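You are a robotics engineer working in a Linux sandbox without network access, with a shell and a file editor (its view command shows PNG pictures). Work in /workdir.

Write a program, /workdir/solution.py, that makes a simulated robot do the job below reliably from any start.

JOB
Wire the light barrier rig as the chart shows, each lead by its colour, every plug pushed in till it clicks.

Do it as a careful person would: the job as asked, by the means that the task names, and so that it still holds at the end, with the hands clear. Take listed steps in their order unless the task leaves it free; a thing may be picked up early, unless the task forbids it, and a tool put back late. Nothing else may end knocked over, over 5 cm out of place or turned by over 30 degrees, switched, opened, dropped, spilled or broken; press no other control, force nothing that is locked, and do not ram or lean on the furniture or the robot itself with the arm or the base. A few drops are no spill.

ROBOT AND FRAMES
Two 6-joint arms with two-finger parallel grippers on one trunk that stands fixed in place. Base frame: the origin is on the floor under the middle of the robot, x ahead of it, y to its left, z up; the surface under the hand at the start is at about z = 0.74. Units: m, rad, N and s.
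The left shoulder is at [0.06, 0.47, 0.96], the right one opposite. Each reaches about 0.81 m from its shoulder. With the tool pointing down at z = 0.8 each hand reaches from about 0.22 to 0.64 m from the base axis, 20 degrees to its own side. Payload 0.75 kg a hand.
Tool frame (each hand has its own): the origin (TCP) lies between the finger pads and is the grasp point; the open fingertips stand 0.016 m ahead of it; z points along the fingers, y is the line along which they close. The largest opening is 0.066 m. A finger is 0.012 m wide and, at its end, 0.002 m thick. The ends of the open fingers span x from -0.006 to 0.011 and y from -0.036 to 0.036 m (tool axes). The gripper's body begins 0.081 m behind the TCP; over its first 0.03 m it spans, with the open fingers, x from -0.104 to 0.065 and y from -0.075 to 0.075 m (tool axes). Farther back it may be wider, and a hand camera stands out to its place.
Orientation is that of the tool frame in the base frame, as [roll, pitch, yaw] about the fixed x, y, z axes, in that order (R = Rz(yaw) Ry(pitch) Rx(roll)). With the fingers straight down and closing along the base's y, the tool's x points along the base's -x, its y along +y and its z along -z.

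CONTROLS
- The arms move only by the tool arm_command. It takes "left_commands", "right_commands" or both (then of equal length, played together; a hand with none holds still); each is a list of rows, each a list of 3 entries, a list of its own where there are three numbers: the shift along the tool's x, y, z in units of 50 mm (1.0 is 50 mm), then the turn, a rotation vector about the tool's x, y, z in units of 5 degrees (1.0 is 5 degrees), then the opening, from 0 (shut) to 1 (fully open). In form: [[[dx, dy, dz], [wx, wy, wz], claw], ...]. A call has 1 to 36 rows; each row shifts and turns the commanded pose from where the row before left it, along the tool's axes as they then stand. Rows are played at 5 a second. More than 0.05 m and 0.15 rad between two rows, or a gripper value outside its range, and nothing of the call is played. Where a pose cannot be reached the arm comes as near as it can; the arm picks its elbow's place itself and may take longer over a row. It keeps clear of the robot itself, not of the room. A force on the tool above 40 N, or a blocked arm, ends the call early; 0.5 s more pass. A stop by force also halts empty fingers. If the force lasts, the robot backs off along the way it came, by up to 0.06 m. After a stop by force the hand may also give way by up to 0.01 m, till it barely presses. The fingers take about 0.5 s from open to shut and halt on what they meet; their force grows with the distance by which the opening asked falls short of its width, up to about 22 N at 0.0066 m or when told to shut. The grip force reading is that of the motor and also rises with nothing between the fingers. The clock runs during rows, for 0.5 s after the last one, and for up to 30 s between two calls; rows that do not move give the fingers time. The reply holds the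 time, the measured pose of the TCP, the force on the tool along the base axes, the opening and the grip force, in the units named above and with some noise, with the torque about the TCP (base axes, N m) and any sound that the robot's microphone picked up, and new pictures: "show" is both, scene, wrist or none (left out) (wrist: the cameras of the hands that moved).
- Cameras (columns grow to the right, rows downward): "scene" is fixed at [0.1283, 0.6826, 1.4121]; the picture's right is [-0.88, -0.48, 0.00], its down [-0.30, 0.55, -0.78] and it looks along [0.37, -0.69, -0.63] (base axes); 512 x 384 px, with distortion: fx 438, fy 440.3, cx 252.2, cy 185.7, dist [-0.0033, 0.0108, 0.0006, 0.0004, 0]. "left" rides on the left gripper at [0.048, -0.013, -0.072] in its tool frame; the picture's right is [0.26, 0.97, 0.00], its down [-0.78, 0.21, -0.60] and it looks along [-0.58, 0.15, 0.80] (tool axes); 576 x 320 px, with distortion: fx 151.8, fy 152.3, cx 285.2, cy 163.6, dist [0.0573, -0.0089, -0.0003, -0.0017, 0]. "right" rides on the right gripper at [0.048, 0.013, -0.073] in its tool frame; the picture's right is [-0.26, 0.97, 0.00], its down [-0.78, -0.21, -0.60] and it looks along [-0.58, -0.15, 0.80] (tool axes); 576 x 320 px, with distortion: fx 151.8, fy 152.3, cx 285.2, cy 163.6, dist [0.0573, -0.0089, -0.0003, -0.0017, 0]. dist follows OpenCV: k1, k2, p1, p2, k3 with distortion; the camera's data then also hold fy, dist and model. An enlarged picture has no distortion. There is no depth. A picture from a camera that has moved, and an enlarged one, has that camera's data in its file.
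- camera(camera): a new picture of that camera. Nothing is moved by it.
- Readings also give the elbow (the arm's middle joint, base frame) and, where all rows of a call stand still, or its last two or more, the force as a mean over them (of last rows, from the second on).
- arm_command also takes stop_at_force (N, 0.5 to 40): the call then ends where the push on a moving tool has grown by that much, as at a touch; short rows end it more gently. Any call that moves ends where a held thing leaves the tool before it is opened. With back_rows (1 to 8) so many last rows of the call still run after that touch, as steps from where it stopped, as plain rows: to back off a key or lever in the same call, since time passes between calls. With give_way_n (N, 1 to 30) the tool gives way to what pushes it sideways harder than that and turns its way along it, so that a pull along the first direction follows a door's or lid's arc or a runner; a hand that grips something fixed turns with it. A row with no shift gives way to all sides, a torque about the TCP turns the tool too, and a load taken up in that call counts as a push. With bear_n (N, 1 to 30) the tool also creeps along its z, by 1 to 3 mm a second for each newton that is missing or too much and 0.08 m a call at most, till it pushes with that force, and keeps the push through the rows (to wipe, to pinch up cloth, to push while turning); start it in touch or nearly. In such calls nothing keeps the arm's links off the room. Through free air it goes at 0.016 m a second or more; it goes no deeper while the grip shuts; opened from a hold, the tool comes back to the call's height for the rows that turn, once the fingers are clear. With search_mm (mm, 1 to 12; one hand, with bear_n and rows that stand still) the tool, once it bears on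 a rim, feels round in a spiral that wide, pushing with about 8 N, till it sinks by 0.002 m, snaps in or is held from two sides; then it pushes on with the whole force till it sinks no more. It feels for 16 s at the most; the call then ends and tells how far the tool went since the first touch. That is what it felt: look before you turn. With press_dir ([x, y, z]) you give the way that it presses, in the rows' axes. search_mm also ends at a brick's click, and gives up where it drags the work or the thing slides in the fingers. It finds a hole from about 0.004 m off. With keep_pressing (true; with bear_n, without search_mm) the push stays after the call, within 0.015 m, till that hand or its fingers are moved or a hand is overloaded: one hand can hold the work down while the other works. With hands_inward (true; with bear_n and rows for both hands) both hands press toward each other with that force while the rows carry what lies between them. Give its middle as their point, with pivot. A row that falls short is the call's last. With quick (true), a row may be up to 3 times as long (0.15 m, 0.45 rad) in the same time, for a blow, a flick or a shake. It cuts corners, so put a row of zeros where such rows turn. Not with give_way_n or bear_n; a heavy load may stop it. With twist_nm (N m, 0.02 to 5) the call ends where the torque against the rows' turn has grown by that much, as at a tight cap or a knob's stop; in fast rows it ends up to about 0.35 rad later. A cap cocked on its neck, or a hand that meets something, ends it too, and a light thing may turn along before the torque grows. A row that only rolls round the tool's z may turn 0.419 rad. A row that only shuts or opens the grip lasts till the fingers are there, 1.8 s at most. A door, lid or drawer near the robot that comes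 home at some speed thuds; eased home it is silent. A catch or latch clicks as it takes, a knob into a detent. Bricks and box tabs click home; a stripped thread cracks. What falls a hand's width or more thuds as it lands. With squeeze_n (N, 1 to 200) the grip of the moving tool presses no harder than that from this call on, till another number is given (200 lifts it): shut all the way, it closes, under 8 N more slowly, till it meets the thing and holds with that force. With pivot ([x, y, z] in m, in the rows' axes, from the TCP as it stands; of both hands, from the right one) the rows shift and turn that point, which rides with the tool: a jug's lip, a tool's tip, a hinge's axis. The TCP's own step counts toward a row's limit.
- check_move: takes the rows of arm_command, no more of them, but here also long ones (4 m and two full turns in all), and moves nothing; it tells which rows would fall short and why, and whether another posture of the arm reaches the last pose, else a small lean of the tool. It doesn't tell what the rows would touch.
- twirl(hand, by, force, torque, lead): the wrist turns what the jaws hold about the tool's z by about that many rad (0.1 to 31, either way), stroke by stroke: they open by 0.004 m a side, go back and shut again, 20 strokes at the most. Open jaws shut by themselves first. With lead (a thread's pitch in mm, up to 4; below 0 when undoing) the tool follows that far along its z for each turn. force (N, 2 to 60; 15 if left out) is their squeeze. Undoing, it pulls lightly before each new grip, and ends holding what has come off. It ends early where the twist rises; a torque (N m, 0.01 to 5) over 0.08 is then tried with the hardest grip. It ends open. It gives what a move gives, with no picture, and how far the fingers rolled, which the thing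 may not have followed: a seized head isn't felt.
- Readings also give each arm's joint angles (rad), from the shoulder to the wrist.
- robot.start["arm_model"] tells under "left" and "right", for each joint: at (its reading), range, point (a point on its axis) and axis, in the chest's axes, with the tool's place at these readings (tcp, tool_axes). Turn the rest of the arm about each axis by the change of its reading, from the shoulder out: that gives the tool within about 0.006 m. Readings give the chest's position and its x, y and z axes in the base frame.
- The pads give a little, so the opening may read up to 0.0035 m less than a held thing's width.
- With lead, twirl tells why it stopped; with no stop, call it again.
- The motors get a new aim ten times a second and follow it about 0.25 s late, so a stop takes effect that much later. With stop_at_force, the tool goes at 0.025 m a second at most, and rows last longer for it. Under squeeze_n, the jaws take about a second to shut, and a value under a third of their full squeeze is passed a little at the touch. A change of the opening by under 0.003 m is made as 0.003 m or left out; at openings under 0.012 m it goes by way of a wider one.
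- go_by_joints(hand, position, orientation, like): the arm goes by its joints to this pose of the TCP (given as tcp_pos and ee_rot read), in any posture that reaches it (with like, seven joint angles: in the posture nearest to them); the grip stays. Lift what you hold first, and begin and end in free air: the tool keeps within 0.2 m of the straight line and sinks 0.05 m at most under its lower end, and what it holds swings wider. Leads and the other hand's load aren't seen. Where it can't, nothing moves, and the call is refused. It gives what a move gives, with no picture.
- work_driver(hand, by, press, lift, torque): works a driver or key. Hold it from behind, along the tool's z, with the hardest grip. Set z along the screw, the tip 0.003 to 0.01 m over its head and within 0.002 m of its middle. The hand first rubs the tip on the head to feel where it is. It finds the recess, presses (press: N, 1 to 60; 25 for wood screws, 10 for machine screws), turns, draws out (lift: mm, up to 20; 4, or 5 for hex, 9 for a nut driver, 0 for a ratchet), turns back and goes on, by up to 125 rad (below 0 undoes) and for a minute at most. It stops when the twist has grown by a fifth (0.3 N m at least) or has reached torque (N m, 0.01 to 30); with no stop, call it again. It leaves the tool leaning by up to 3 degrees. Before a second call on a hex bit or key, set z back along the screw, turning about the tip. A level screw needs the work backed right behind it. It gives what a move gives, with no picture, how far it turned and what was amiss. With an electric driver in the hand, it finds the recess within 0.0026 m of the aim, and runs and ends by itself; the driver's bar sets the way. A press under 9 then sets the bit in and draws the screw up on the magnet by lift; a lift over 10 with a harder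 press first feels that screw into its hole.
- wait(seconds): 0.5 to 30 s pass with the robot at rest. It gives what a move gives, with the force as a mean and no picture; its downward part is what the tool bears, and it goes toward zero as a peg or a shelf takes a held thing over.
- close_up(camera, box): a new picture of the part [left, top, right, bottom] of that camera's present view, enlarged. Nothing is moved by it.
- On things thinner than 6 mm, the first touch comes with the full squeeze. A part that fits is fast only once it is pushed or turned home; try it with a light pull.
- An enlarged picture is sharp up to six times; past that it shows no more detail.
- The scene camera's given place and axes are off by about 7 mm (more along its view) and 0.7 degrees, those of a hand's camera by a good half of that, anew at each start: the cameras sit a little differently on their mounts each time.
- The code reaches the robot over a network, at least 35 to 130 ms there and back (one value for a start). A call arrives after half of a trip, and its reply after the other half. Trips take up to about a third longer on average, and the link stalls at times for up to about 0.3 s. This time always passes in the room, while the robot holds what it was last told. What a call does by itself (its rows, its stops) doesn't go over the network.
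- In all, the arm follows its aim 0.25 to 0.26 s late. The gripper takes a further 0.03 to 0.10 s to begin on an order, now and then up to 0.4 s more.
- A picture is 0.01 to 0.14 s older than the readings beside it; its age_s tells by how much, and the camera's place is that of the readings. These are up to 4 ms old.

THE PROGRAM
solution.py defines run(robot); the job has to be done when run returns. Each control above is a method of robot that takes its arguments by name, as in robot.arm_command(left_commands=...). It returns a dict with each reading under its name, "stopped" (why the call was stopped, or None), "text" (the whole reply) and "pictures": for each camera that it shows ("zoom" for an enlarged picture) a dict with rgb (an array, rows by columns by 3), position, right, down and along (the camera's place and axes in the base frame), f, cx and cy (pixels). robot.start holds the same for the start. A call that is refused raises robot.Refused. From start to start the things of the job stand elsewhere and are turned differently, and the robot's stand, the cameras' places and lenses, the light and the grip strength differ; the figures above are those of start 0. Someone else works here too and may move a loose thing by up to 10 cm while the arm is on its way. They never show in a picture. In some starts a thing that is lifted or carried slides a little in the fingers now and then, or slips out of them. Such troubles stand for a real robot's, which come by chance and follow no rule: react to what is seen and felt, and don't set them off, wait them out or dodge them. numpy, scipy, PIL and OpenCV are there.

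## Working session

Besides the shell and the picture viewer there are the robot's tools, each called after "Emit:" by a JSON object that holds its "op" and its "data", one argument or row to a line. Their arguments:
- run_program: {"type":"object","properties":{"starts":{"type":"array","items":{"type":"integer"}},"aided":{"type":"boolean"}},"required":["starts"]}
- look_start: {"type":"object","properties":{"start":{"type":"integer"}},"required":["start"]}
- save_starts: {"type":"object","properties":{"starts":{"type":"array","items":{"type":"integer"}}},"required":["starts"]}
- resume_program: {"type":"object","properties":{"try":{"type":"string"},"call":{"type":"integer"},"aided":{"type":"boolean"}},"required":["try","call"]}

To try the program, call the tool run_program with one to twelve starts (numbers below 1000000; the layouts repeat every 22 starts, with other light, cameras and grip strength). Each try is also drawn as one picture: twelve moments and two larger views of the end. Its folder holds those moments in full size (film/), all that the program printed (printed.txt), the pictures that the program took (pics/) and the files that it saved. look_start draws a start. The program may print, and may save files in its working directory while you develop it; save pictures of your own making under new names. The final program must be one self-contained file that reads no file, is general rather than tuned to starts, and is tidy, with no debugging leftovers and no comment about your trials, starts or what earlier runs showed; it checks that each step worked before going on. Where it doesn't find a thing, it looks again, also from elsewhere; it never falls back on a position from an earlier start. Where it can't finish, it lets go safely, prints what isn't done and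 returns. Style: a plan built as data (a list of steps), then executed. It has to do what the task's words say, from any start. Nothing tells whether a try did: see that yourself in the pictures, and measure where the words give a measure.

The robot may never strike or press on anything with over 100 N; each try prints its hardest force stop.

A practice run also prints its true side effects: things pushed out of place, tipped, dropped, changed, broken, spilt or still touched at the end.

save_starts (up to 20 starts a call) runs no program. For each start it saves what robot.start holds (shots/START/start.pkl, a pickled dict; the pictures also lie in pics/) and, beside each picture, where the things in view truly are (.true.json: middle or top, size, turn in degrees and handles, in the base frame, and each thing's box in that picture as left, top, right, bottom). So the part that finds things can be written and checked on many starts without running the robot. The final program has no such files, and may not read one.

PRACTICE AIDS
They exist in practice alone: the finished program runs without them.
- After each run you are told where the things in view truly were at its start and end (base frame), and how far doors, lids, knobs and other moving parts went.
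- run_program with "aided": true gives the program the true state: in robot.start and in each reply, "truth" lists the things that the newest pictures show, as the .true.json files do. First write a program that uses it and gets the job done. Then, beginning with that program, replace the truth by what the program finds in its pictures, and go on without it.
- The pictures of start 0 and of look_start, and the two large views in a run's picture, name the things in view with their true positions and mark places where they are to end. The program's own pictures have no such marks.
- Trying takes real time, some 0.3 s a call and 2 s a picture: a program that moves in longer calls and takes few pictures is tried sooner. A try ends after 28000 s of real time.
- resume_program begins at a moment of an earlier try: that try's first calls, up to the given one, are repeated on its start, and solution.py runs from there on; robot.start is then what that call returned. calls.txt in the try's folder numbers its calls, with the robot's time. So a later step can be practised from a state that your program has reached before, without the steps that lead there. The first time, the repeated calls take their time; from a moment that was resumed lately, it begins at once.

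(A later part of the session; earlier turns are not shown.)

Emit:
{"op": "run_program", "data": {
  "starts": [220,221,222,223,224,225,226,227,228,229,230]
}}

```text
start 220: the program ran to its end; ended at 909 s after 703 calls; force stops 1, the hardest at 40 N; side effects: none; picture: runs/047_start220/film.png
truly, at the start (base frame, m): yellow lead middle [0.324, 0.309, 0.743]; yellow plug middle [0.316, 0.149, 0.747], turned 178.0 degrees; yellow plug middle [0.362, 0.153, 0.747], turned 16.0 degrees; orange lead middle [0.36, -0.143, 0.748]; orange plug middle [0.373, 0.012, 0.747], turned 164.0 degrees; orange plug middle [0.418, 0.004, 0.747], turned -6.0 degrees; black lead middle [0.468, 0.329, 0.743]; black plug middle [0.477, 0.17, 0.747], turned 180.0 degrees; black plug middle [0.522, 0.179, 0.747], turned -176.0 degrees; purple lead middle [0.415, -0.232, 0.743]; purple plug middle [0.32, -0.104, 0.747], turned -158.0 degrees; purple plug middle [0.36, -0.082, 0.747], turned 36.0 degrees
truly, at the end (base frame, m): yellow lead middle [0.408, 0.179, 0.754]; yellow plug middle [0.545, 0.034, 0.776], turned 96.0 degrees; yellow plug middle [0.545, 0.325, 0.776], turned 173.0 degrees; orange lead middle [0.392, 0.158, 0.757]; orange plug middle [0.544, 0.205, 0.776], turned 86.0 degrees; orange plug middle [0.545, 0.082, 0.776], turned 86.0 degrees; black lead middle [0.391, -0.115, 0.755]; black plug middle [0.545, -0.185, 0.775], turned -98.0 degrees; black plug middle [0.545, -0.061, 0.776], turned -108.0 degrees; purple lead middle [0.412, -0.139, 0.755]; purple plug middle [0.545, -0.013, 0.776], turned -83.0 degrees; purple plug middle [0.545, -0.306, 0.776], turned 92.0 degrees

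start 221: the program ran to its end; ended at 753 s after 627 calls; force stops 0; side effects: none; picture: runs/047_start221/film.png
truly, at the start (base frame, m): yellow lead middle [0.246, 0.322, 0.743]; yellow plug middle [0.285, 0.167, 0.747], turned -163.0 degrees; yellow plug middle [0.327, 0.185, 0.747], turned 32.0 degrees; orange lead middle [0.357, -0.259, 0.744]; orange plug middle [0.425, -0.113, 0.748], turned 164.0 degrees; orange plug middle [0.452, -0.135, 0.748], turned -35.0 degrees; black lead middle [0.432, 0.205, 0.743]; black plug middle [0.437, 0.045, 0.747], turned 179.0 degrees; black plug middle [0.482, 0.053, 0.747], turned -178.0 degrees; purple lead middle [0.363, -0.114, 0.743]; purple plug middle [0.274, 0.019, 0.747], turned -160.0 degrees; purple plug middle [0.316, 0.039, 0.747], turned -155.0 degrees
truly, at the end (base frame, m): yellow lead middle [0.357, 0.18, 0.756]; yellow plug middle [0.495, 0.034, 0.775], turned -96.0 degrees; yellow plug middle [0.495, 0.325, 0.777], turned 80.0 degrees; orange lead middle [0.341, 0.145, 0.761]; orange plug middle [0.495, 0.082, 0.776], turned 93.0 degrees; orange plug middle [0.495, 0.205, 0.776], turned 89.0 degrees; black lead middle [0.34, -0.122, 0.757]; black plug middle [0.495, -0.185, 0.776], turned -88.0 degrees; black plug middle [0.495, -0.062, 0.776], turned 92.0 degrees; purple lead middle [0.395, -0.169, 0.756]; purple plug middle [0.495, -0.016, 0.776], turned 90.0 degrees; purple plug middle [0.495, -0.305, 0.777], turned 116.0 degrees

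start 222: the program ran to its end; ended at 679 s after 559 calls; force stops 0; side effects: none; picture: runs/047_start222/film.png
truly, at the start (base frame, m): yellow lead middle [0.274, 0.247, 0.743]; yellow plug middle [0.266, 0.087, 0.747], turned 178.0 degrees; yellow plug middle [0.312, 0.091, 0.747], turned 15.0 degrees; orange lead middle [0.311, -0.272, 0.745]; orange plug middle [0.38, -0.125, 0.747], turned -33.0 degrees; orange plug middle [0.417, -0.154, 0.747], turned -35.0 degrees; black lead middle [0.339, 0.178, 0.743]; black plug middle [0.369, 0.019, 0.747], turned -161.0 degrees; black plug middle [0.405, 0.047, 0.747], turned -145.0 degrees; purple lead middle [0.298, -0.263, 0.744]; purple plug middle [0.276, -0.099, 0.747], turned 12.0 degrees; purple plug middle [0.317, -0.111, 0.747], turned 6.0 degrees
truly, at the end (base frame, m): yellow lead middle [0.358, 0.179, 0.754]; yellow plug middle [0.495, 0.034, 0.775], turned 107.0 degrees; yellow plug middle [0.495, 0.325, 0.776], turned 92.0 degrees; orange lead middle [0.341, 0.148, 0.758]; orange plug middle [0.495, 0.082, 0.775], turned 89.0 degrees; orange plug middle [0.495, 0.205, 0.777], turned -83.0 degrees; black lead middle [0.346, -0.091, 0.757]; black plug middle [0.495, -0.185, 0.776], turned 91.0 degrees; black plug middle [0.495, -0.062, 0.776], turned -89.0 degrees; purple lead middle [0.355, -0.148, 0.756]; purple plug middle [0.495, -0.014, 0.776], turned 97.0 degrees; purple plug middle [0.494, -0.303, 0.776], turned 95.0 degrees

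start 223: the program ran to its end; ended at 1977 s after 1678 calls; force stops 0; side effects: purple lead a is still touched; picture: runs/047_start223/film.png
truly, at the start (base frame, m): yellow lead middle [0.274, 0.339, 0.743]; yellow plug middle [0.211, 0.192, 0.747], turned 157.0 degrees; yellow plug middle [0.255, 0.18, 0.747], turned -5.0 degrees; orange lead middle [0.41, -0.189, 0.743]; orange plug middle [0.32, -0.063, 0.747], turned -150.0 degrees; orange plug middle [0.357, -0.038, 0.747], turned 38.0 degrees; black lead middle [0.428, 0.305, 0.743]; black plug middle [0.359, 0.166, 0.747], turned 139.0 degrees; black plug middle [0.399, 0.145, 0.747], turned 150.0 degrees; purple lead middle [0.28, -0.297, 0.743]; purple plug middle [0.196, -0.162, 0.747], turned -164.0 degrees; purple plug middle [0.237, -0.143, 0.747], turned 32.0 degrees
truly, at the end (base frame, m): yellow lead middle [0.307, 0.18, 0.754]; yellow plug middle [0.445, 0.034, 0.776], turned 92.0 degrees; yellow plug middle [0.444, 0.325, 0.776], turned 86.0 degrees; orange lead middle [0.295, 0.168, 0.755]; orange plug middle [0.445, 0.205, 0.776], turned 89.0 degrees; orange plug middle [0.445, 0.082, 0.776], turned 93.0 degrees; black lead middle [0.291, -0.136, 0.759]; black plug middle [0.445, -0.185, 0.777], turned 88.0 degrees; black plug middle [0.446, -0.062, 0.776], turned 91.0 degrees; purple lead middle [0.118, -0.163, 0.494]; purple plug middle [0.172, -0.152, 0.762], turned 82.0 degrees; purple plug middle [0.125, -0.169, 0.208], turned 76.0 degrees
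Could not plug the purple lead into port 3: no hand can get at the purple lead
Could not plug the purple lead into LAMP: no hand can get at the purple lead
Could not plug the purple lead into port 3: no hand can get at the purple lead
Could not plug the purple lead into LAMP: no hand can get at the purple lead
Could not plug the purple lead into port 3: no hand can get at the purple lead
Could not plug the purple lead into LAMP: no hand can get at the purple lead
Could not plug the purple lead into port 3: no hand can get at the purple lead
Could not plug the purple lead into LAMP: no hand can get at the purple lead
Could not plug the purple lead into port 3: no hand can get at the purple lead
Could not plug the purple lead into LAMP: no hand can get at the purple lead
Could not plug the purple lead into port 3: no hand can get at the purple lead
Could not plug the purple lead into LAMP: no hand can get at the purple lead
Could not plug the purple lead into port 3: no hand can get at the purple lead
Could not plug the purple lead into LAMP: no hand can get at the purple lead
Not done: no plug is home in port 3, LAMP

start 224: the program ran to its end; ended at 631 s after 532 calls; force stops 0; side effects: none; picture: runs/047_start224/film.png
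truly, at the start (base frame, m): yellow lead middle [0.235, 0.14, 0.743]; yellow plug middle [0.258, -0.018, 0.747], turned -167.0 degrees; yellow plug middle [0.302, -0.005, 0.747], turned -174.0 degrees; orange lead middle [0.363, -0.254, 0.743]; orange plug middle [0.384, -0.093, 0.747], turned 146.0 degrees; orange plug middle [0.424, -0.116, 0.747], turned -26.0 degrees; black lead middle [0.365, 0.153, 0.743]; black plug middle [0.385, -0.006, 0.747], turned -176.0 degrees; black plug middle [0.429, 0.006, 0.747], turned -172.0 degrees; purple lead middle [0.307, -0.447, 0.743]; purple plug middle [0.275, -0.291, 0.747], turned 174.0 degrees; purple plug middle [0.321, -0.288, 0.747], turned 10.0 degrees; wiring chart middle [0.723, -0.13, 0.873], turned -88.0 degrees
truly, at the end (base frame, m): yellow lead middle [0.4, 0.082, 0.77]; yellow plug middle [0.495, -0.064, 0.776], turned -90.0 degrees; yellow plug middle [0.495, 0.225, 0.776], turned -90.0 degrees; orange lead middle [0.342, 0.034, 0.754]; orange plug middle [0.495, 0.105, 0.776], turned -89.0 degrees; orange plug middle [0.495, -0.018, 0.776], turned -84.0 degrees; black lead middle [0.34, -0.235, 0.762]; black plug middle [0.495, -0.285, 0.776], turned -94.0 degrees; black plug middle [0.495, -0.162, 0.775], turned 90.0 degrees; purple lead middle [0.358, -0.259, 0.756]; purple plug middle [0.495, -0.114, 0.776], turned -54.0 degrees; purple plug middle [0.495, -0.405, 0.777], turned 98.0 degrees

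start 225: the program ran to its end; ended at 814 s after 695 calls; force stops 0; side effects: none; picture: runs/047_start225/film.png
truly, at the start (base frame, m): yellow lead middle [0.296, 0.335, 0.744]; yellow plug middle [0.324, 0.178, 0.747], turned -167.0 degrees; yellow plug middle [0.368, 0.192, 0.747], turned 140.0 degrees; orange lead middle [0.402, -0.197, 0.743]; orange plug middle [0.446, -0.043, 0.747], turned 146.0 degrees; orange plug middle [0.487, -0.062, 0.747], turned 143.0 degrees; black lead middle [0.353, 0.224, 0.743]; black plug middle [0.377, 0.065, 0.747], turned 180.0 degrees; black plug middle [0.421, 0.079, 0.747], turned -174.0 degrees; purple lead middle [0.367, -0.316, 0.744]; purple plug middle [0.318, -0.163, 0.747], turned 150.0 degrees; purple plug middle [0.365, -0.157, 0.747], turned 13.0 degrees
truly, at the end (base frame, m): yellow lead middle [0.426, 0.136, 0.759]; yellow plug middle [0.545, 0.324, 0.776], turned -87.0 degrees; yellow plug middle [0.545, 0.034, 0.776], turned -85.0 degrees; orange lead middle [0.427, 0.08, 0.766]; orange plug middle [0.545, 0.082, 0.775], turned 90.0 degrees; orange plug middle [0.545, 0.205, 0.775], turned -86.0 degrees; black lead middle [0.43, -0.073, 0.759]; black plug middle [0.545, -0.185, 0.775], turned 73.0 degrees; black plug middle [0.545, -0.062, 0.776], turned 89.0 degrees; purple lead middle [0.408, -0.157, 0.752]; purple plug middle [0.545, -0.014, 0.775], turned 86.0 degrees; purple plug middle [0.545, -0.305, 0.775], turned 79.0 degrees

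start 226: the program ran to its end; ended at 636 s after 520 calls; force stops 0; side effects: none; picture: runs/047_start226/film.png
truly, at the start (base frame, m): yellow lead middle [0.358, 0.191, 0.743]; yellow plug middle [0.3, 0.043, 0.747], turned 163.0 degrees; yellow plug middle [0.344, 0.031, 0.747], turned 0.0 degrees; orange lead middle [0.357, -0.286, 0.744]; orange plug middle [0.442, -0.151, 0.747], turned -32.0 degrees; orange plug middle [0.469, -0.175, 0.747], turned 6.0 degrees; black lead middle [0.399, 0.26, 0.744]; black plug middle [0.422, 0.1, 0.747], turned 10.0 degrees; black plug middle [0.449, 0.112, 0.747], turned 12.0 degrees; purple lead middle [0.329, -0.235, 0.745]; purple plug middle [0.299, -0.077, 0.747], turned -179.0 degrees; purple plug middle [0.345, -0.077, 0.747], turned 142.0 degrees
truly, at the end (base frame, m): yellow lead middle [0.479, 0.231, 0.767]; yellow plug middle [0.545, 0.034, 0.776], turned 89.0 degrees; yellow plug middle [0.544, 0.325, 0.776], turned 83.0 degrees; orange lead middle [0.391, 0.141, 0.755]; orange plug middle [0.545, 0.205, 0.776], turned -89.0 degrees; orange plug middle [0.545, 0.082, 0.776], turned -88.0 degrees; black lead middle [0.39, -0.119, 0.756]; black plug middle [0.545, -0.185, 0.776], turned -90.0 degrees; black plug middle [0.545, -0.062, 0.776], turned -93.0 degrees; purple lead middle [0.408, -0.158, 0.754]; purple plug middle [0.545, -0.014, 0.776], turned 88.0 degrees; purple plug middle [0.545, -0.305, 0.776], turned 95.0 degrees

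start 227: the program ran to its end; ended at 749 s after 609 calls; force stops 0; side effects: none; picture: runs/047_start227/film.png
truly, at the start (base frame, m): yellow lead middle [0.46, 0.163, 0.743]; yellow plug middle [0.362, 0.043, 0.747], turned 149.0 degrees; yellow plug middle [0.397, 0.011, 0.747], turned -27.0 degrees; orange lead middle [0.507, -0.243, 0.743]; orange plug middle [0.445, -0.101, 0.747], turned -160.0 degrees; orange plug middle [0.486, -0.082, 0.747], turned 28.0 degrees; black lead middle [0.526, 0.303, 0.744]; black plug middle [0.47, 0.156, 0.748], turned -16.0 degrees; black plug middle [0.514, 0.142, 0.747], turned 159.0 degrees; purple lead middle [0.295, -0.255, 0.743]; purple plug middle [0.333, -0.1, 0.747], turned 151.0 degrees; purple plug middle [0.376, -0.117, 0.747], turned -15.0 degrees; wiring chart middle [0.757, -0.067, 0.873], turned -92.0 degrees
truly, at the end (base frame, m): yellow lead middle [0.408, 0.179, 0.754]; yellow plug middle [0.545, 0.034, 0.775], turned 94.0 degrees; yellow plug middle [0.544, 0.325, 0.776], turned 85.0 degrees; orange lead middle [0.391, 0.15, 0.757]; orange plug middle [0.545, 0.204, 0.776], turned -84.0 degrees; orange plug middle [0.545, 0.082, 0.776], turned 2.0 degrees; black lead middle [0.391, -0.143, 0.762]; black plug middle [0.545, -0.185, 0.774], turned -112.0 degrees; black plug middle [0.545, -0.062, 0.776], turned -81.0 degrees; purple lead middle [0.408, -0.157, 0.754]; purple plug middle [0.545, -0.013, 0.775], turned 86.0 degrees; purple plug middle [0.545, -0.305, 0.777], turned 108.0 degrees

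start 228: the program ran to its end; ended at 1990 s after 1687 calls; force stops 0; side effects: yellow lead a on the floor; yellow lead b on the floor; picture: runs/047_start228/film.png
truly, at the start (base frame, m): yellow lead middle [0.277, 0.315, 0.743]; yellow plug middle [0.276, 0.155, 0.747], turned -179.0 degrees; yellow plug middle [0.322, 0.162, 0.747], turned 29.0 degrees; orange lead middle [0.444, -0.22, 0.743]; orange plug middle [0.427, -0.061, 0.747], turned 173.0 degrees; orange plug middle [0.473, -0.063, 0.747], turned 9.0 degrees; black lead middle [0.411, 0.415, 0.743]; black plug middle [0.481, 0.271, 0.747], turned -157.0 degrees; black plug middle [0.519, 0.297, 0.747], turned -154.0 degrees; purple lead middle [0.387, -0.079, 0.743]; purple plug middle [0.42, 0.062, 0.747], turned 176.0 degrees; purple plug middle [0.465, 0.062, 0.747], turned 6.0 degrees
truly, at the end (base frame, m): yellow lead middle [0.331, 0.098, 0.003]; yellow plug middle [0.287, 0.291, 0.008], turned -141.0 degrees; yellow plug middle [0.203, 0.151, 0.008], turned 19.0 degrees; orange lead middle [0.39, 0.247, 0.754]; orange plug middle [0.544, 0.305, 0.775], turned -20.0 degrees; orange plug middle [0.545, 0.182, 0.777], turned -109.0 degrees; black lead middle [0.39, -0.022, 0.755]; black plug middle [0.545, -0.085, 0.775], turned -96.0 degrees; black plug middle [0.545, 0.038, 0.775], turned 99.0 degrees; purple lead middle [0.412, -0.047, 0.755]; purple plug middle [0.545, 0.086, 0.776], turned 94.0 degrees; purple plug middle [0.545, -0.205, 0.775], turned 82.0 degrees
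Could not plug the yellow lead into port 2: no hand can get at the yellow lead
Could not plug the yellow lead into SENDER: no hand can get at the yellow lead
Could not plug the yellow lead into port 2: no hand can get at the yellow lead
Could not plug the yellow lead into SENDER: no hand can get at the yellow lead
Could not plug the yellow lead into port 2: no hand can get at the yellow lead
Could not plug the yellow lead into SENDER: no hand can get at the yellow lead
Could not plug the yellow lead into port 2: no hand can get at the yellow lead
Could not plug the yellow lead into SENDER: no hand can get at the yellow lead
Could not plug the yellow lead into port 2: no hand can get at the yellow lead
Could not plug the yellow lead into SENDER: no hand can get at the yellow lead
Could not plug the yellow lead into port 2: no hand can get at the yellow lead
Could not plug the yellow lead into SENDER: no hand can get at the yellow lead
Could not plug the yellow lead into port 2: no hand can get at the yellow lead
Could not plug the yellow lead into SENDER: no hand can get at the yellow lead
Not done: no plug is home in SENDER, port 2

start 229: the program ran to its end; ended at 681 s after 552 calls; force stops 0; side effects: none; picture: runs/047_start229/film.png
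truly, at the start (base frame, m): yellow lead middle [0.275, 0.315, 0.742]; yellow plug middle [0.324, 0.163, 0.747], turned -155.0 degrees; yellow plug middle [0.365, 0.183, 0.747], turned -155.0 degrees; orange lead middle [0.49, -0.333, 0.743]; orange plug middle [0.441, -0.181, 0.747], turned -178.0 degrees; orange plug middle [0.486, -0.173, 0.747], turned 18.0 degrees; black lead middle [0.5, 0.198, 0.743]; black plug middle [0.415, 0.067, 0.747], turned 133.0 degrees; black plug middle [0.453, 0.042, 0.747], turned 144.0 degrees; purple lead middle [0.393, -0.348, 0.743]; purple plug middle [0.329, -0.201, 0.747], turned -172.0 degrees; purple plug middle [0.373, -0.189, 0.747], turned 23.0 degrees
truly, at the end (base frame, m): yellow lead middle [0.408, 0.179, 0.755]; yellow plug middle [0.545, 0.034, 0.775], turned 94.0 degrees; yellow plug middle [0.545, 0.325, 0.777], turned 60.0 degrees; orange lead middle [0.391, 0.152, 0.755]; orange plug middle [0.545, 0.205, 0.776], turned -90.0 degrees; orange plug middle [0.545, 0.082, 0.775], turned 7.0 degrees; black lead middle [0.396, -0.125, 0.756]; black plug middle [0.544, -0.185, 0.774], turned -110.0 degrees; black plug middle [0.545, -0.062, 0.776], turned -88.0 degrees; purple lead middle [0.407, -0.159, 0.753]; purple plug middle [0.545, -0.015, 0.775], turned 87.0 degrees; purple plug middle [0.545, -0.305, 0.775], turned 84.0 degrees

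start 230: the program ran to its end; ended at 1940 s after 1593 calls; force stops 0; side effects: none; picture: runs/047_start230/film.png
truly, at the start (base frame, m): yellow lead middle [0.241, 0.26, 0.744]; yellow plug middle [0.219, 0.114, 0.747], turned 17.0 degrees; yellow plug middle [0.272, 0.094, 0.747], turned 6.0 degrees; orange lead middle [0.433, -0.325, 0.743]; orange plug middle [0.407, -0.167, 0.747], turned 174.0 degrees; orange plug middle [0.453, -0.166, 0.747], turned 9.0 degrees; black lead middle [0.263, 0.238, 0.748]; black plug middle [0.315, 0.096, 0.747], turned -163.0 degrees; black plug middle [0.353, 0.102, 0.747], turned -146.0 degrees; purple lead middle [0.291, -0.253, 0.743]; purple plug middle [0.244, -0.1, 0.747], turned -179.0 degrees; purple plug middle [0.289, -0.093, 0.747], turned 17.0 degrees; wiring chart middle [0.688, -0.088, 0.873], turned -86.0 degrees
truly, at the end (base frame, m): yellow lead middle [0.39, 0.184, 0.755]; yellow plug middle [0.495, 0.034, 0.775], turned -143.0 degrees; yellow plug middle [0.495, 0.325, 0.777], turned 81.0 degrees; orange lead middle [0.34, 0.15, 0.758]; orange plug middle [0.495, 0.205, 0.776], turned 86.0 degrees; orange plug middle [0.495, 0.082, 0.775], turned -6.0 degrees; black lead middle [0.355, -0.101, 0.763]; black plug middle [0.495, -0.062, 0.777], turned -88.0 degrees; black plug middle [0.495, -0.185, 0.775], turned -93.0 degrees; purple lead middle [0.208, 0.053, 0.046]; purple plug middle [0.136, -0.084, 0.053], turned 157.0 degrees
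Could not plug the purple lead into port 3: no hand can get at the purple lead
Could not plug the purple lead into LAMP: no hand can get at the purple lead
Could not plug the purple lead into port 3: no hand can get at the purple lead
Could not plug the purple lead into port 3: no hand can get at the purple lead
Could not plug the purple lead into LAMP: no hand can get at the purple lead
Could not plug the purple lead into port 3: no hand can get at the purple lead
Could not plug the purple lead into LAMP: no hand can get at the purple lead
Could not plug the purple lead into port 3: no hand can get at the purple lead
Could not plug the purple lead into LAMP: no hand can get at the purple lead
Could not plug the purple lead into port 3: no hand can get at the purple lead
Could not plug the purple lead into LAMP: no hand can get at the purple lead
Could not plug the purple lead into port 3: no hand can get at the purple lead
Could not plug the purple lead into LAMP: no hand can get at the purple lead
Not done: no plug is home in port 3, LAMP
```

```bash
cd /workdir; for d in runs/047_*; do echo "$d $(wc -c < $d/printed.txt) $(head -c 300 $d/printed.txt)"; done
```

```text
runs/047_start220 0 
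runs/047_start221 0 
runs/047_start222 0 
runs/047_start223 1134 Could not plug the purple lead into port 3: no hand can get at the purple lead
Could not plug the purple lead into LAMP: no hand can get at the purple lead
Could not plug the purple lead into port 3: no hand can get at the purple lead
Could not plug the purple lead into LAMP: no hand can get at the 
runs/047_start224 0 
runs/047_start225 0 
runs/047_start226 0 
runs/047_start227 0 
runs/047_start228 1150 Could not plug the yellow lead into port 2: no hand can get at the yellow lead
Could not plug the yellow lead into SENDER: no hand can get at the yellow lead
Could not plug the yellow lead into port 2: no hand can get at the yellow lead
Could not plug the yellow lead into SENDER: no hand can get at 
runs/047_start229 0 
runs/047_start230 1057 Could not plug the purple lead into port 3: no hand can get at the purple lead
Could not plug the purple lead into LAMP: no hand can get at the purple lead
Could not plug the purple lead into port 3: no hand can get at the purple lead
Could not plug the purple lead into port 3: no hand can get at th
```

```bash
cd /workdir; ls; wc -l src/*; ls runs | tail -15
```

```text
aims.py
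base.py
brief.py
build.py
det.py
devtail.py
e1.py
e2.py
ed.py
hd.py
insp.py
kin.py
last.py
lay.py
maps.py
mk.py
mont.py
net.py
old
picks.pkl
pics
pics.py
pushes.py
res.py
runs
sc.py
shots
showlog.py
solution.py
src
start0
stops.py
t1.py
t10.py
t11.py
t12.py
t13.py
t14.py
t15.py
t16.py
t17.py
t18.py
t19.py
t2.py
t20.py
t21.py
t22.py
t23.py
t24.py
t3.py
t4.py
t5.py
t6.py
t7.py
t8.py
t9.py
tr.py
v
vis.py
x1.py
    1 src/0_dev.py
  181 src/a_geom.py
  236 src/b_arm.py
  107 src/c_see.py
  142 src/d_rig.py
  192 src/e_plugs.py
  100 src/f_grips.py
  117 src/g_bench.py
  336 src/h_leads.py
  197 src/i_job.py
   76 src/j_plan.py
 1685 total
046_start151
046_start153
046_start159
046_start174
047_start220
047_start221
047_start222
047_start223
047_start224
047_start225
047_start226
047_start227
047_start228
047_start229
047_start230
```

```bash
cd /workdir; cat src/h_leads.py
```

```text
# --------------------------------------------------------------------------------- the leads

class LeadHandling(Bench):
    """Finds the loose ends of the lead in work, and gets one of them into a hand."""

    def __init__(self, robot):
        super().__init__(robot)
        self.seated = set()  # the sockets whose plugs are home
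        self.urgency = Counter()  # above zero for leads that were seen in danger of sliding off the table
        self.colour, self.approach, self.grip, self.table = None, None, None, None
        self.letdowns, self.laid = [], []  # where picks of the present end have failed, and where it has been laid

    def turn_to(self, colour):
        if self.colour != colour:
            self.colour, self.letdowns, self.laid = colour, [], []

    @property
    def boots(self):
        """Where the cable of the lead in work leaves its seated plugs."""
        return [self.rig.sockets[socket] - (PLUG_LENGTH - HOME_DEPTH) * self.rig.inward
                for socket in self.seated if self.wiring[socket] == self.colour]

    @property
    def loose_ends(self):
        return 2 - len(self.boots)

    def survey(self):
        """Map the bench, by one hand's camera or both, and give the loose plugs of the lead in work."""
        views = []
        for arm in sorted(self.arms, key=lambda arm: arm is not self.active):
            self.use(arm)
            arm.claw = 1.0
            for station in SURVEY_STATIONS[::-1]:
                self.travel(arm, arm.station(*station))
                views += arm.look_wide()
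            self.table = Map(views, frame([0.39, self.rig.pose[1, 3], LYING_HEIGHT]), 0.56, 1.2, 2 * MM)
            DEBUG.clear()  #dev
            plugs = self.table.plugs(self.colour, self.free_floor(self.table))
            print(' survey', arm.side, self.colour, np.array(DEBUG) * 100, [(placed(p, [-.0325, 0, 0])[:2] * 1e3).round().tolist() + [round(yaw_of(p[:3, 0]) / DEG)] for p in plugs], now())  #dev
            cv2.imwrite('map%03d.jpg' % (len(LOG) - 1), np.clip(self.table.image[::-1, :, ::-1], 0, 255).astype(np.uint8))  #dev
            note_map(self, views, self.colour)  #dev
            if len(plugs) >= self.loose_ends:
                break
        return plugs[:self.loose_ends + sum(self.letdowns_at(plug) > 0 for plug in plugs)]

    def letdowns_at(self, plug, arm=None, grip=None):
        """How many picks have failed at this place, of all or of those like the one given."""
        return sum(norm(place - plug[:3, 3]) < 15 * MM
                   and (grip is None or (hand is arm and abs(back - grip.back) < 8 * MM))
                   for place, hand, back in self.letdowns)

    def free_floor(self, table):
        """The map's cells that show neither the rig nor a plug seated in it."""
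        rise = (SOCKET_HEIGHT - LYING_HEIGHT) / np.maximum(table.eyes[..., 2:] - LYING_HEIGHT, 0.1)
        x, y, _ = np.moveaxis(self.rig.local(table.grid + rise * (table.eyes - table.grid)), -1, 0)
        free = self.rig.local(table.grid)[..., 0] < -5 * MM
        for socket in self.seated:
            free &= (x < -PLUG_LENGTH) | (abs(y - SOCKET_PLACES[socket]) > 15 * MM)
        return free

    def travel(self, arm, *goals):
        """Go through the goals, and up and across to the first one unless it is near.

        A lead whose other end is loose is carried high, so that its bend swings round in the air
        and does not shove that end about.
        """
        self.steady(arm)
        height = SWING_HEIGHT if self.grip and self.loose_ends == 2 else CARRY_HEIGHT
        shift, turn = twist_between(arm.pose, goals[0]).reshape(2, 3)
        if norm(shift) > 40 * MM or norm(turn) > 45 * DEG:
            goals = (self.overhead(arm, arm.pose, height), self.overhead(arm, goals[0], height), *goals)
        arm.move(*goals, stride=(25 if self.grip else 35) * MM)

    def fits(self, arm, tool, leeway=0.1):
        return (headroom(tool, self.rig, self.seated) > 2 * MM and stand_clearance(tool) > -4 * MM
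                and arm.chain.leeway(tool) > leeway
                and stand_clearance(arm.chain.pose(arm.chain.solve(tool) - arm.joint_errors)) > 0)

    def overhung(self, point):
        """Whether a seated plug, or the cable that slopes down from it, is above this spot of the mat."""
        x, y, _ = self.rig.local(point)
        return x > -0.115 and any(abs(y - SOCKET_PLACES[socket]) < 18 * MM for socket in self.seated)

    def choose_grip(self, table, targets, ranks, backs, arms, present=None):
        """The target, arm and grip that serve best: clear of other things, and fit for pushing in if that can be.

        ranks tell how much less each target is wanted. A plug is gripped only behind any lead that
        lies across it, which would else hook on the fingers. None if no grip will do.
        """
        options = []
        for (target, rank), back in itertools.product(zip(targets, ranks), backs):
            if back and (table.crossings(self.colour, target) > back - 8 * MM).any():
                continue
            clutter = 1 - table.share(["mat"], Grip(back, 0).footprint(target))
            risk = 8 * clutter + 1.6 * self.overhung(placed(target, [-back, 0, 0])) + 0.4 * self.letdowns_at(target)
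            for arm, angles in itertools.product(arms, GRIP_ATTITUDES):
                grip = Grip(back, *angles)
                doubt = risk + 0.8 * self.letdowns_at(target, arm, grip)
                cost = (rank + doubt + (not self.approach.takes(arm, grip)) - 0.3 * arm.sign * target[1, 3]
                        + grip.awkwardness + 0.4 * abs(grip.pitch - (0 if grip.on_cable else self.approach.pitch))
                        + (2 * norm(angles - astuple(present)[1:]) if present else 0))
                if doubt < 1.6 + 0.2 * len(self.laid) + 0.3 * bool(present):
                    options.append((cost, target, arm, grip))
        for cost, target, arm, grip in sorted(options, key=lambda option: option[0]):
            if self.fits(arm, grip.tool(target)) and self.fits(arm, grip.tool(target, 45), 0.03):
                print('  grip', arm.side, 'cost %.2f' % cost, np.array([grip.back * 1e3, grip.pitch / DEG, grip.roll / DEG, grip.turn / DEG]), 'clutter %.2f' % (1 - table.share(["mat"], grip.footprint(target))))  #dev
                return target, arm, grip
        return None

    def look_closely(self, arm, target, grip, leeway):
        """A map of the mat round the target, and the target's pose as it shows within leeway (mm) of where it was."""
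        middle = target @ frame([-min(grip.back, USUAL_BACK), 0, 0])
        view = arm.look_around(middle[:3, 3], (28 + leeway) * MM + max(0, grip.back - PLUG_LENGTH))
        patch = Map([view], middle, 0.14, 0.14, MM)
        note_map(self, [view], self.colour, middle)  #dev
        if grip.back == 0:
            shifts, turns = np.arange(-leeway, leeway + 1), np.arange(-30, 31, 5)
            found, share = patch.cable_near(self.colour, target, shifts, turns, (-12, 13))
            found = found if share > 0.4 else None
        else:
            guesses = patch.plugs(self.colour, self.free_floor(patch)) if leeway > 10 else []
            guess = min(guesses, default=target, key=lambda plug: norm(plug[:3, 3] - target[:3, 3]))
            found = fit_plug(view, guess, self.colour, (2, 2, 2.5, 4, 5) if guesses else (2, 2, 1.5, 3, 3))
        if found is None:
            raise Setback("the lead is not where it was seen")
        print('  look', twist_between(target, found) * 1e3, 'truth', truth_of(self.colour, found), now())  #dev
        return patch, found

    def pick_up(self, target, arm, grip):
        """Take a plug or a spot of cable, and note the place if that may have failed; tells whether there was room."""
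        self.use(arm)
        try:
            return self.home_in(target, arm, grip)
        finally:
            if not self.grip or arm.reading("opening") < 0.5 * MM:
                self.letdowns.append((target[:3, 3], arm, grip.back))

    def home_in(self, target, arm, grip):
        """Look at the target from ever nearer and grip it, if the fingers have room."""
        for _ in range(2):
            arm.claw, present = HOVER_OPENING / FULL_OPENING, grip
            self.travel(arm, grip.tool(target, 45))
            patch, target = self.look_closely(arm, target, grip, 22)
            if not (choice := self.choose_grip(patch, [target], [0], GRIP_PLACES if grip.back else [0], [arm], grip)):
                print('NOROOM')  #dev
                return False
            if astuple(grip := choice[2])[1:] == astuple(present)[1:]:
                break
        arm.claw = grip.opening / FULL_OPENING
        arm.edge_to(grip.tool(target, 23), gain=1)
        target, loads = self.look_closely(arm, target, grip, 5)[1], []
        for gap in (12, 4, 0):
            arm.edge_to(grip.tool(target, gap), gain=0.7)
            loads.append(arm.reading("contact_force") @ UP)
            print('   down', gap, twist_between(grip.tool(target), arm.pose)[:3] @ target[:3, :3] * 1e3, end='')  #dev
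        print()  #dev
        if grip.on_cable and loads[-1] > loads[0] + 6:
            print('EASE')  #dev
            arm.relax()  # fingertips that press on the mat would jam as they close
        self.close_on(arm, grip)
        if grip.back and (patch.crossings(self.colour, target).size
                          or patch.flanks(COLOURS, target, (-grip.back / MM, 15), (10, 19)).min() > 0.04):
            self.draw_back(arm, target @ frame([-grip.back, 0, 0]), grip.back + 15 * MM)
        return True

    def close_on(self, arm, grip):
        arm.set_opening(0)
        print('  opening %.1f' % (arm.reading("opening") * 1e3), arm.reading("grasp_force"))  #dev
        if not grip.fits_opening(arm.reading("opening")):
            raise Setback("the fingers did not close on the lead alone")
        self.grip = grip

    def draw_back(self, arm, spot, length):
        """Draw the end that is held at this spot backward, out from under leads on which it would hook when lifted.

        Where the fingers shove another lead along, they go farther and come back, so as to leave it behind.
        """
        others, backward = set(COLOURS) - {self.colour}, -heading(yaw_of(spot[:3, 0]))
        extra = 40 * MM * (self.table.flanks(others, spot, (-length / MM - 25, -10), (0, 8)).min() > 0.015)
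        for part in np.linspace(length + extra, extra, 6):
            if self.fits(arm, away := shifted(arm.pose, 4 * MM * UP + part * backward), 0.03):
                print('DRAW%d' % (1e3 * part) + '+' * bool(extra))  #dev
                return arm.move(away, shifted(away, -extra * backward), stride=12 * MM)

    def follow_lead(self, plug):
        """Poses along the cable from its loose end on, each pointing to that end, and how much is hidden there.

        The cable is traced from the loose plug, or else from the seated one, or else from wherever it shows.
        """
        if plug is not None and len(course := self.table.trace(self.colour, tail_of(plug))) * TRACE_STEP > 0.04:
            return [pose @ ABOUT_TURN for pose in course], 0.0
        course = [pose for boot in self.boots
                  for pose in self.table.trace(self.colour, pointing(self.table.shown_at(boot), -self.rig.inward))]
        if len(course) * TRACE_STEP < 0.15:
            on_mat = self.free_floor(self.table) & (abs(self.rig.local(self.table.grid)[..., 1]) < 0.55)
            course = self.table.longest_stretch(self.colour, on_mat)
            if course[0][0, 3] < course[-1][0, 3]:
                course = [pose @ ABOUT_TURN for pose in course[::-1]]
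        return course[::-1], (CABLE_LENGTH - len(course) * TRACE_STEP) / self.loose_ends

    def tug(self, *plugs):
        """Take the cable, and drag into the open one of these hemmed-in plugs, or else an end that is hidden."""
        for plug in (*plugs, None):
            course, hidden = self.follow_lead(plug)
            lengths = np.arange(len(course)) * TRACE_STEP
            print('TUG' + '?' * (plug is None), len(course), '%.2f' % hidden)  #dev
            if choice := self.choose_grip(self.table, course[2:40:2], 8 * lengths[2:40:2], [0], self.arms):
                break
        else:
            self.letdowns.append((course[0][:3, 3], None, 0))
            raise Setback(f"no hand can get at the {self.colour} lead")
        target, arm, grip = choice
        tail = hidden + next(length for pose, length in zip(course, lengths) if pose is target)
        end, hoist = course[0][:3, 3], []
        if self.boots and hidden > 0.12:
            end = np.r_[(self.boots[0] - 0.1 * self.rig.inward)[:2], LYING_HEIGHT]
            hoist = [self.plan_hoist(arm, grip.tool(target), tail)]
        tool, landing = self.plan_drag(*choice, end, tail)
        if not self.pick_up(*choice):
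            raise Setback("the fingers have no room at the cable")
        print('PULL', (target[:2, 3] * 1e3).astype(int), *[(h[:3, 3] * 1e3).astype(int) for h in hoist], (tool[:2, 3] * 1e3).astype(int), '%.2f' % tail)  #dev
        self.laid.append(landing)
        self.draw_back(arm, target, PLUG_LENGTH + 10 * MM)
        arm.move(self.overhead(arm, arm.pose, TABLE + 0.07), *hoist, self.overhead(arm, tool, TABLE + 0.07), tool,
                 stride=15 * MM)
        self.let_go()

    def plan_hoist(self, arm, grasp, tail):
        """The pose above the rig that best hauls up an end that hangs over the edge, without straining its twin."""
        reach = np.clip(CABLE_LENGTH - tail - 0.025, 0.1, 0.26)
        poses = [frame(self.boots[0] + reach * rotation([0, lean, 0]) @ UP, rotation([0, -swing, 0]) @ grasp[:3, :3])
                 for lean, swing in lattice((40, 30, 20, 0), range(0, 91, 15)) * DEG]
        return max(poses, key=lambda pose: min(arm.chain.leeway(pose), 0.15))

    def plan_drag(self, target, arm, grip, end, tail):
        """Where to take a hand that holds the cable, tail away from its end, and where the plug then lands."""
        def dragged(goal):
            """A short tail keeps its direction, a long one trails."""
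            direction = unit(target[:3, 0] + (tail / 0.08) ** 2 * unit(end - goal))
            return pointing(goal + (tail + PLUG_LENGTH) * direction, direction)

        def cost(goal):
            slack = max(0, tail + 0.05 - norm(end - goal))
            strain = sum(max(0, norm(boot - goal) + tail + 0.04 - CABLE_LENGTH) for boot in self.boots)
            return (norm(placed(dragged(goal), [-USUAL_BACK, 0, 0]) - self.handy_spot(end[1])) + 3 * slack + 20 * strain
                    - 2 * self.table.share(["mat", self.colour], placed(dragged(goal), 1.7 * PLUG_ROOM)))

        goals = lattice(np.arange(0.24, self.rig.pose[0, 3] - 0.07, 0.02), np.arange(-0.44, 0.45, 0.02), [LYING_HEIGHT])
        for goal in sorted(goals, key=cost):
            if self.fits(arm, tool := shifted(grip.tool(target, 12), goal - target[:3, 3]), 0.15):
                return tool, dragged(goal)[:3, 3]
        raise Setback("there is no room to pull the lead")

    def handy_spot(self, y):
        """Where, near that y, a plug lies well for the arm that is to push it in."""
        side = self.approach.arm.sign
        return np.array([self.rig.pose[0, 3] / 2 + 0.115, side * max(side * y, 0.06), LYING_HEIGHT])

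    def let_go(self):
        arm, self.grip = self.active, None
        arm.relax()
        arm.set_opening(max(24 * MM, arm.reading("opening")))
        arm.move(arm.pose @ frame([0, 0, -15 * MM]), arm.pose @ frame([0, 0, -35 * MM]), stride=12 * MM)

    def lay_down(self):
        """Lay the held plug on free mat where the arm that is to push it in can take it."""
        arm, grip, approach = self.active, self.grip, self.approach
        wish = self.handy_spot(0.6 * arm.pose[1, 3])
        slant = np.clip(np.cos(grip.turn) * -arm.pose[0, 1], -0.6, 0.6)
        spots = [pointing([x, y, LYING_HEIGHT], heading(yaw * DEG)) for x, y, yaw in lattice(
            np.arange(0.32, self.rig.pose[0, 3] - 0.06, 0.015), np.arange(-0.24, 0.25, 0.015), (-50, -25, 0, 25, 50))]
        spots.sort(key=lambda spot: norm(placed(spot, [-USUAL_BACK, 0, 0])[:2] - wish[:2])
                   + 0.06 * abs(spot[1, 0] - slant) - 1.5 * self.table.share(["mat"], placed(spot, PLUG_ROOM))
                   + 0.05 * sum(norm(place - spot[:3, 3]) < 30 * MM for place in self.laid))
        for spot in spots:
            retake = Grip(USUAL_BACK + 10 * MM, approach.pitch).tool(spot)
            if self.fits(arm, grip.tool(spot), 0.15) and self.fits(approach.arm, retake, 0.2):
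                break
        else:
            raise Setback("there is no room to lay the plug down")
        print('  lay', spot[:2, 3] * 1e3, round(yaw_of(spot[:3, 0]) / DEG), 'mat %.2f' % self.table.share(["mat"], placed(spot, PLUG_ROOM)), now())  #dev
        self.laid.append(spot[:3, 3])
        self.travel(arm, grip.tool(spot, 15))
        for gap in (6, 2):
            arm.edge_to(grip.tool(spot, gap), gain=0.8)
        self.let_go()

    def rank_plugs(self, plugs, socket):
        """The loose plugs in the order in which they suit the socket.

        Of two loose ends the left one goes to the left socket, so that the lead is not twisted; but
        an end close to the robot's stand or to the table's edge is seen to first, lest it be pushed out of reach.
        """
        if len(plugs) < 2:
            return plugs
        if self.laid:
            return sorted(plugs, key=lambda plug: norm(plug[:3, 3] - self.laid[-1]))
        middle, hindmost = np.mean([plug[:3, 3] for plug in plugs], axis=0), min(plugs, key=lambda plug: plug[0, 3])
        if hindmost[0, 3] < max(STAND_FRONT + 0.06, self.table.brink + 0.01) and len(self.letdowns) < 3:
            return [hindmost]
        return sorted(plugs, key=lambda plug: (plug[:3, 3] - middle) @ plug[:3, 1],
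                      reverse=socket < self.other_end(socket))

    def mind_the_edge(self):
        """Break off if another lead, which no socket holds yet, has come to hang over the table's edge."""
        for colour in set(COLOURS) - {self.colour, *self.urgency, *(self.wiring[socket] for socket in self.seated)}:
            if self.table.hangs_over(colour, self.free_floor(self.table)):
                print('URGENT', colour, DEBUG[-1])  #dev
                self.urgency[colour] = len(self.urgency) + 1
                raise ChangeOfPlan

    def twin_in_danger(self, plugs):
        """Whether the lead's second loose end is over the edge, so that it could pull the first off the mat."""
        return (len(plugs) < self.loose_ends and len(self.letdowns) + len(self.laid) < 5
                and self.table.hangs_over(self.colour, self.free_floor(self.table)))

    def fetch(self, socket):
        """Get a plug for the socket into the hand that is to push it in, by way of the mat if need be."""
        for _ in range(5):
            found = self.survey()
            self.mind_the_edge()
            plugs = self.rank_plugs(found, socket)
            choice = self.choose_grip(self.table, plugs, 1.5 * np.arange(len(plugs)), GRIP_PLACES, self.arms)
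            if not (choice and self.approach.takes(*choice[1:])) and self.twin_in_danger(found):
                print('TWIN')  #dev
                self.tug()
            elif not choice:
                self.tug(*plugs)
            elif not self.pick_up(*choice):
                self.tug(choice[0])
            elif not self.approach.takes(self.active, self.grip):
                self.lay_down()
            else:
                return
        raise Setback("the plug does not come to lie where it can be gripped well")
```

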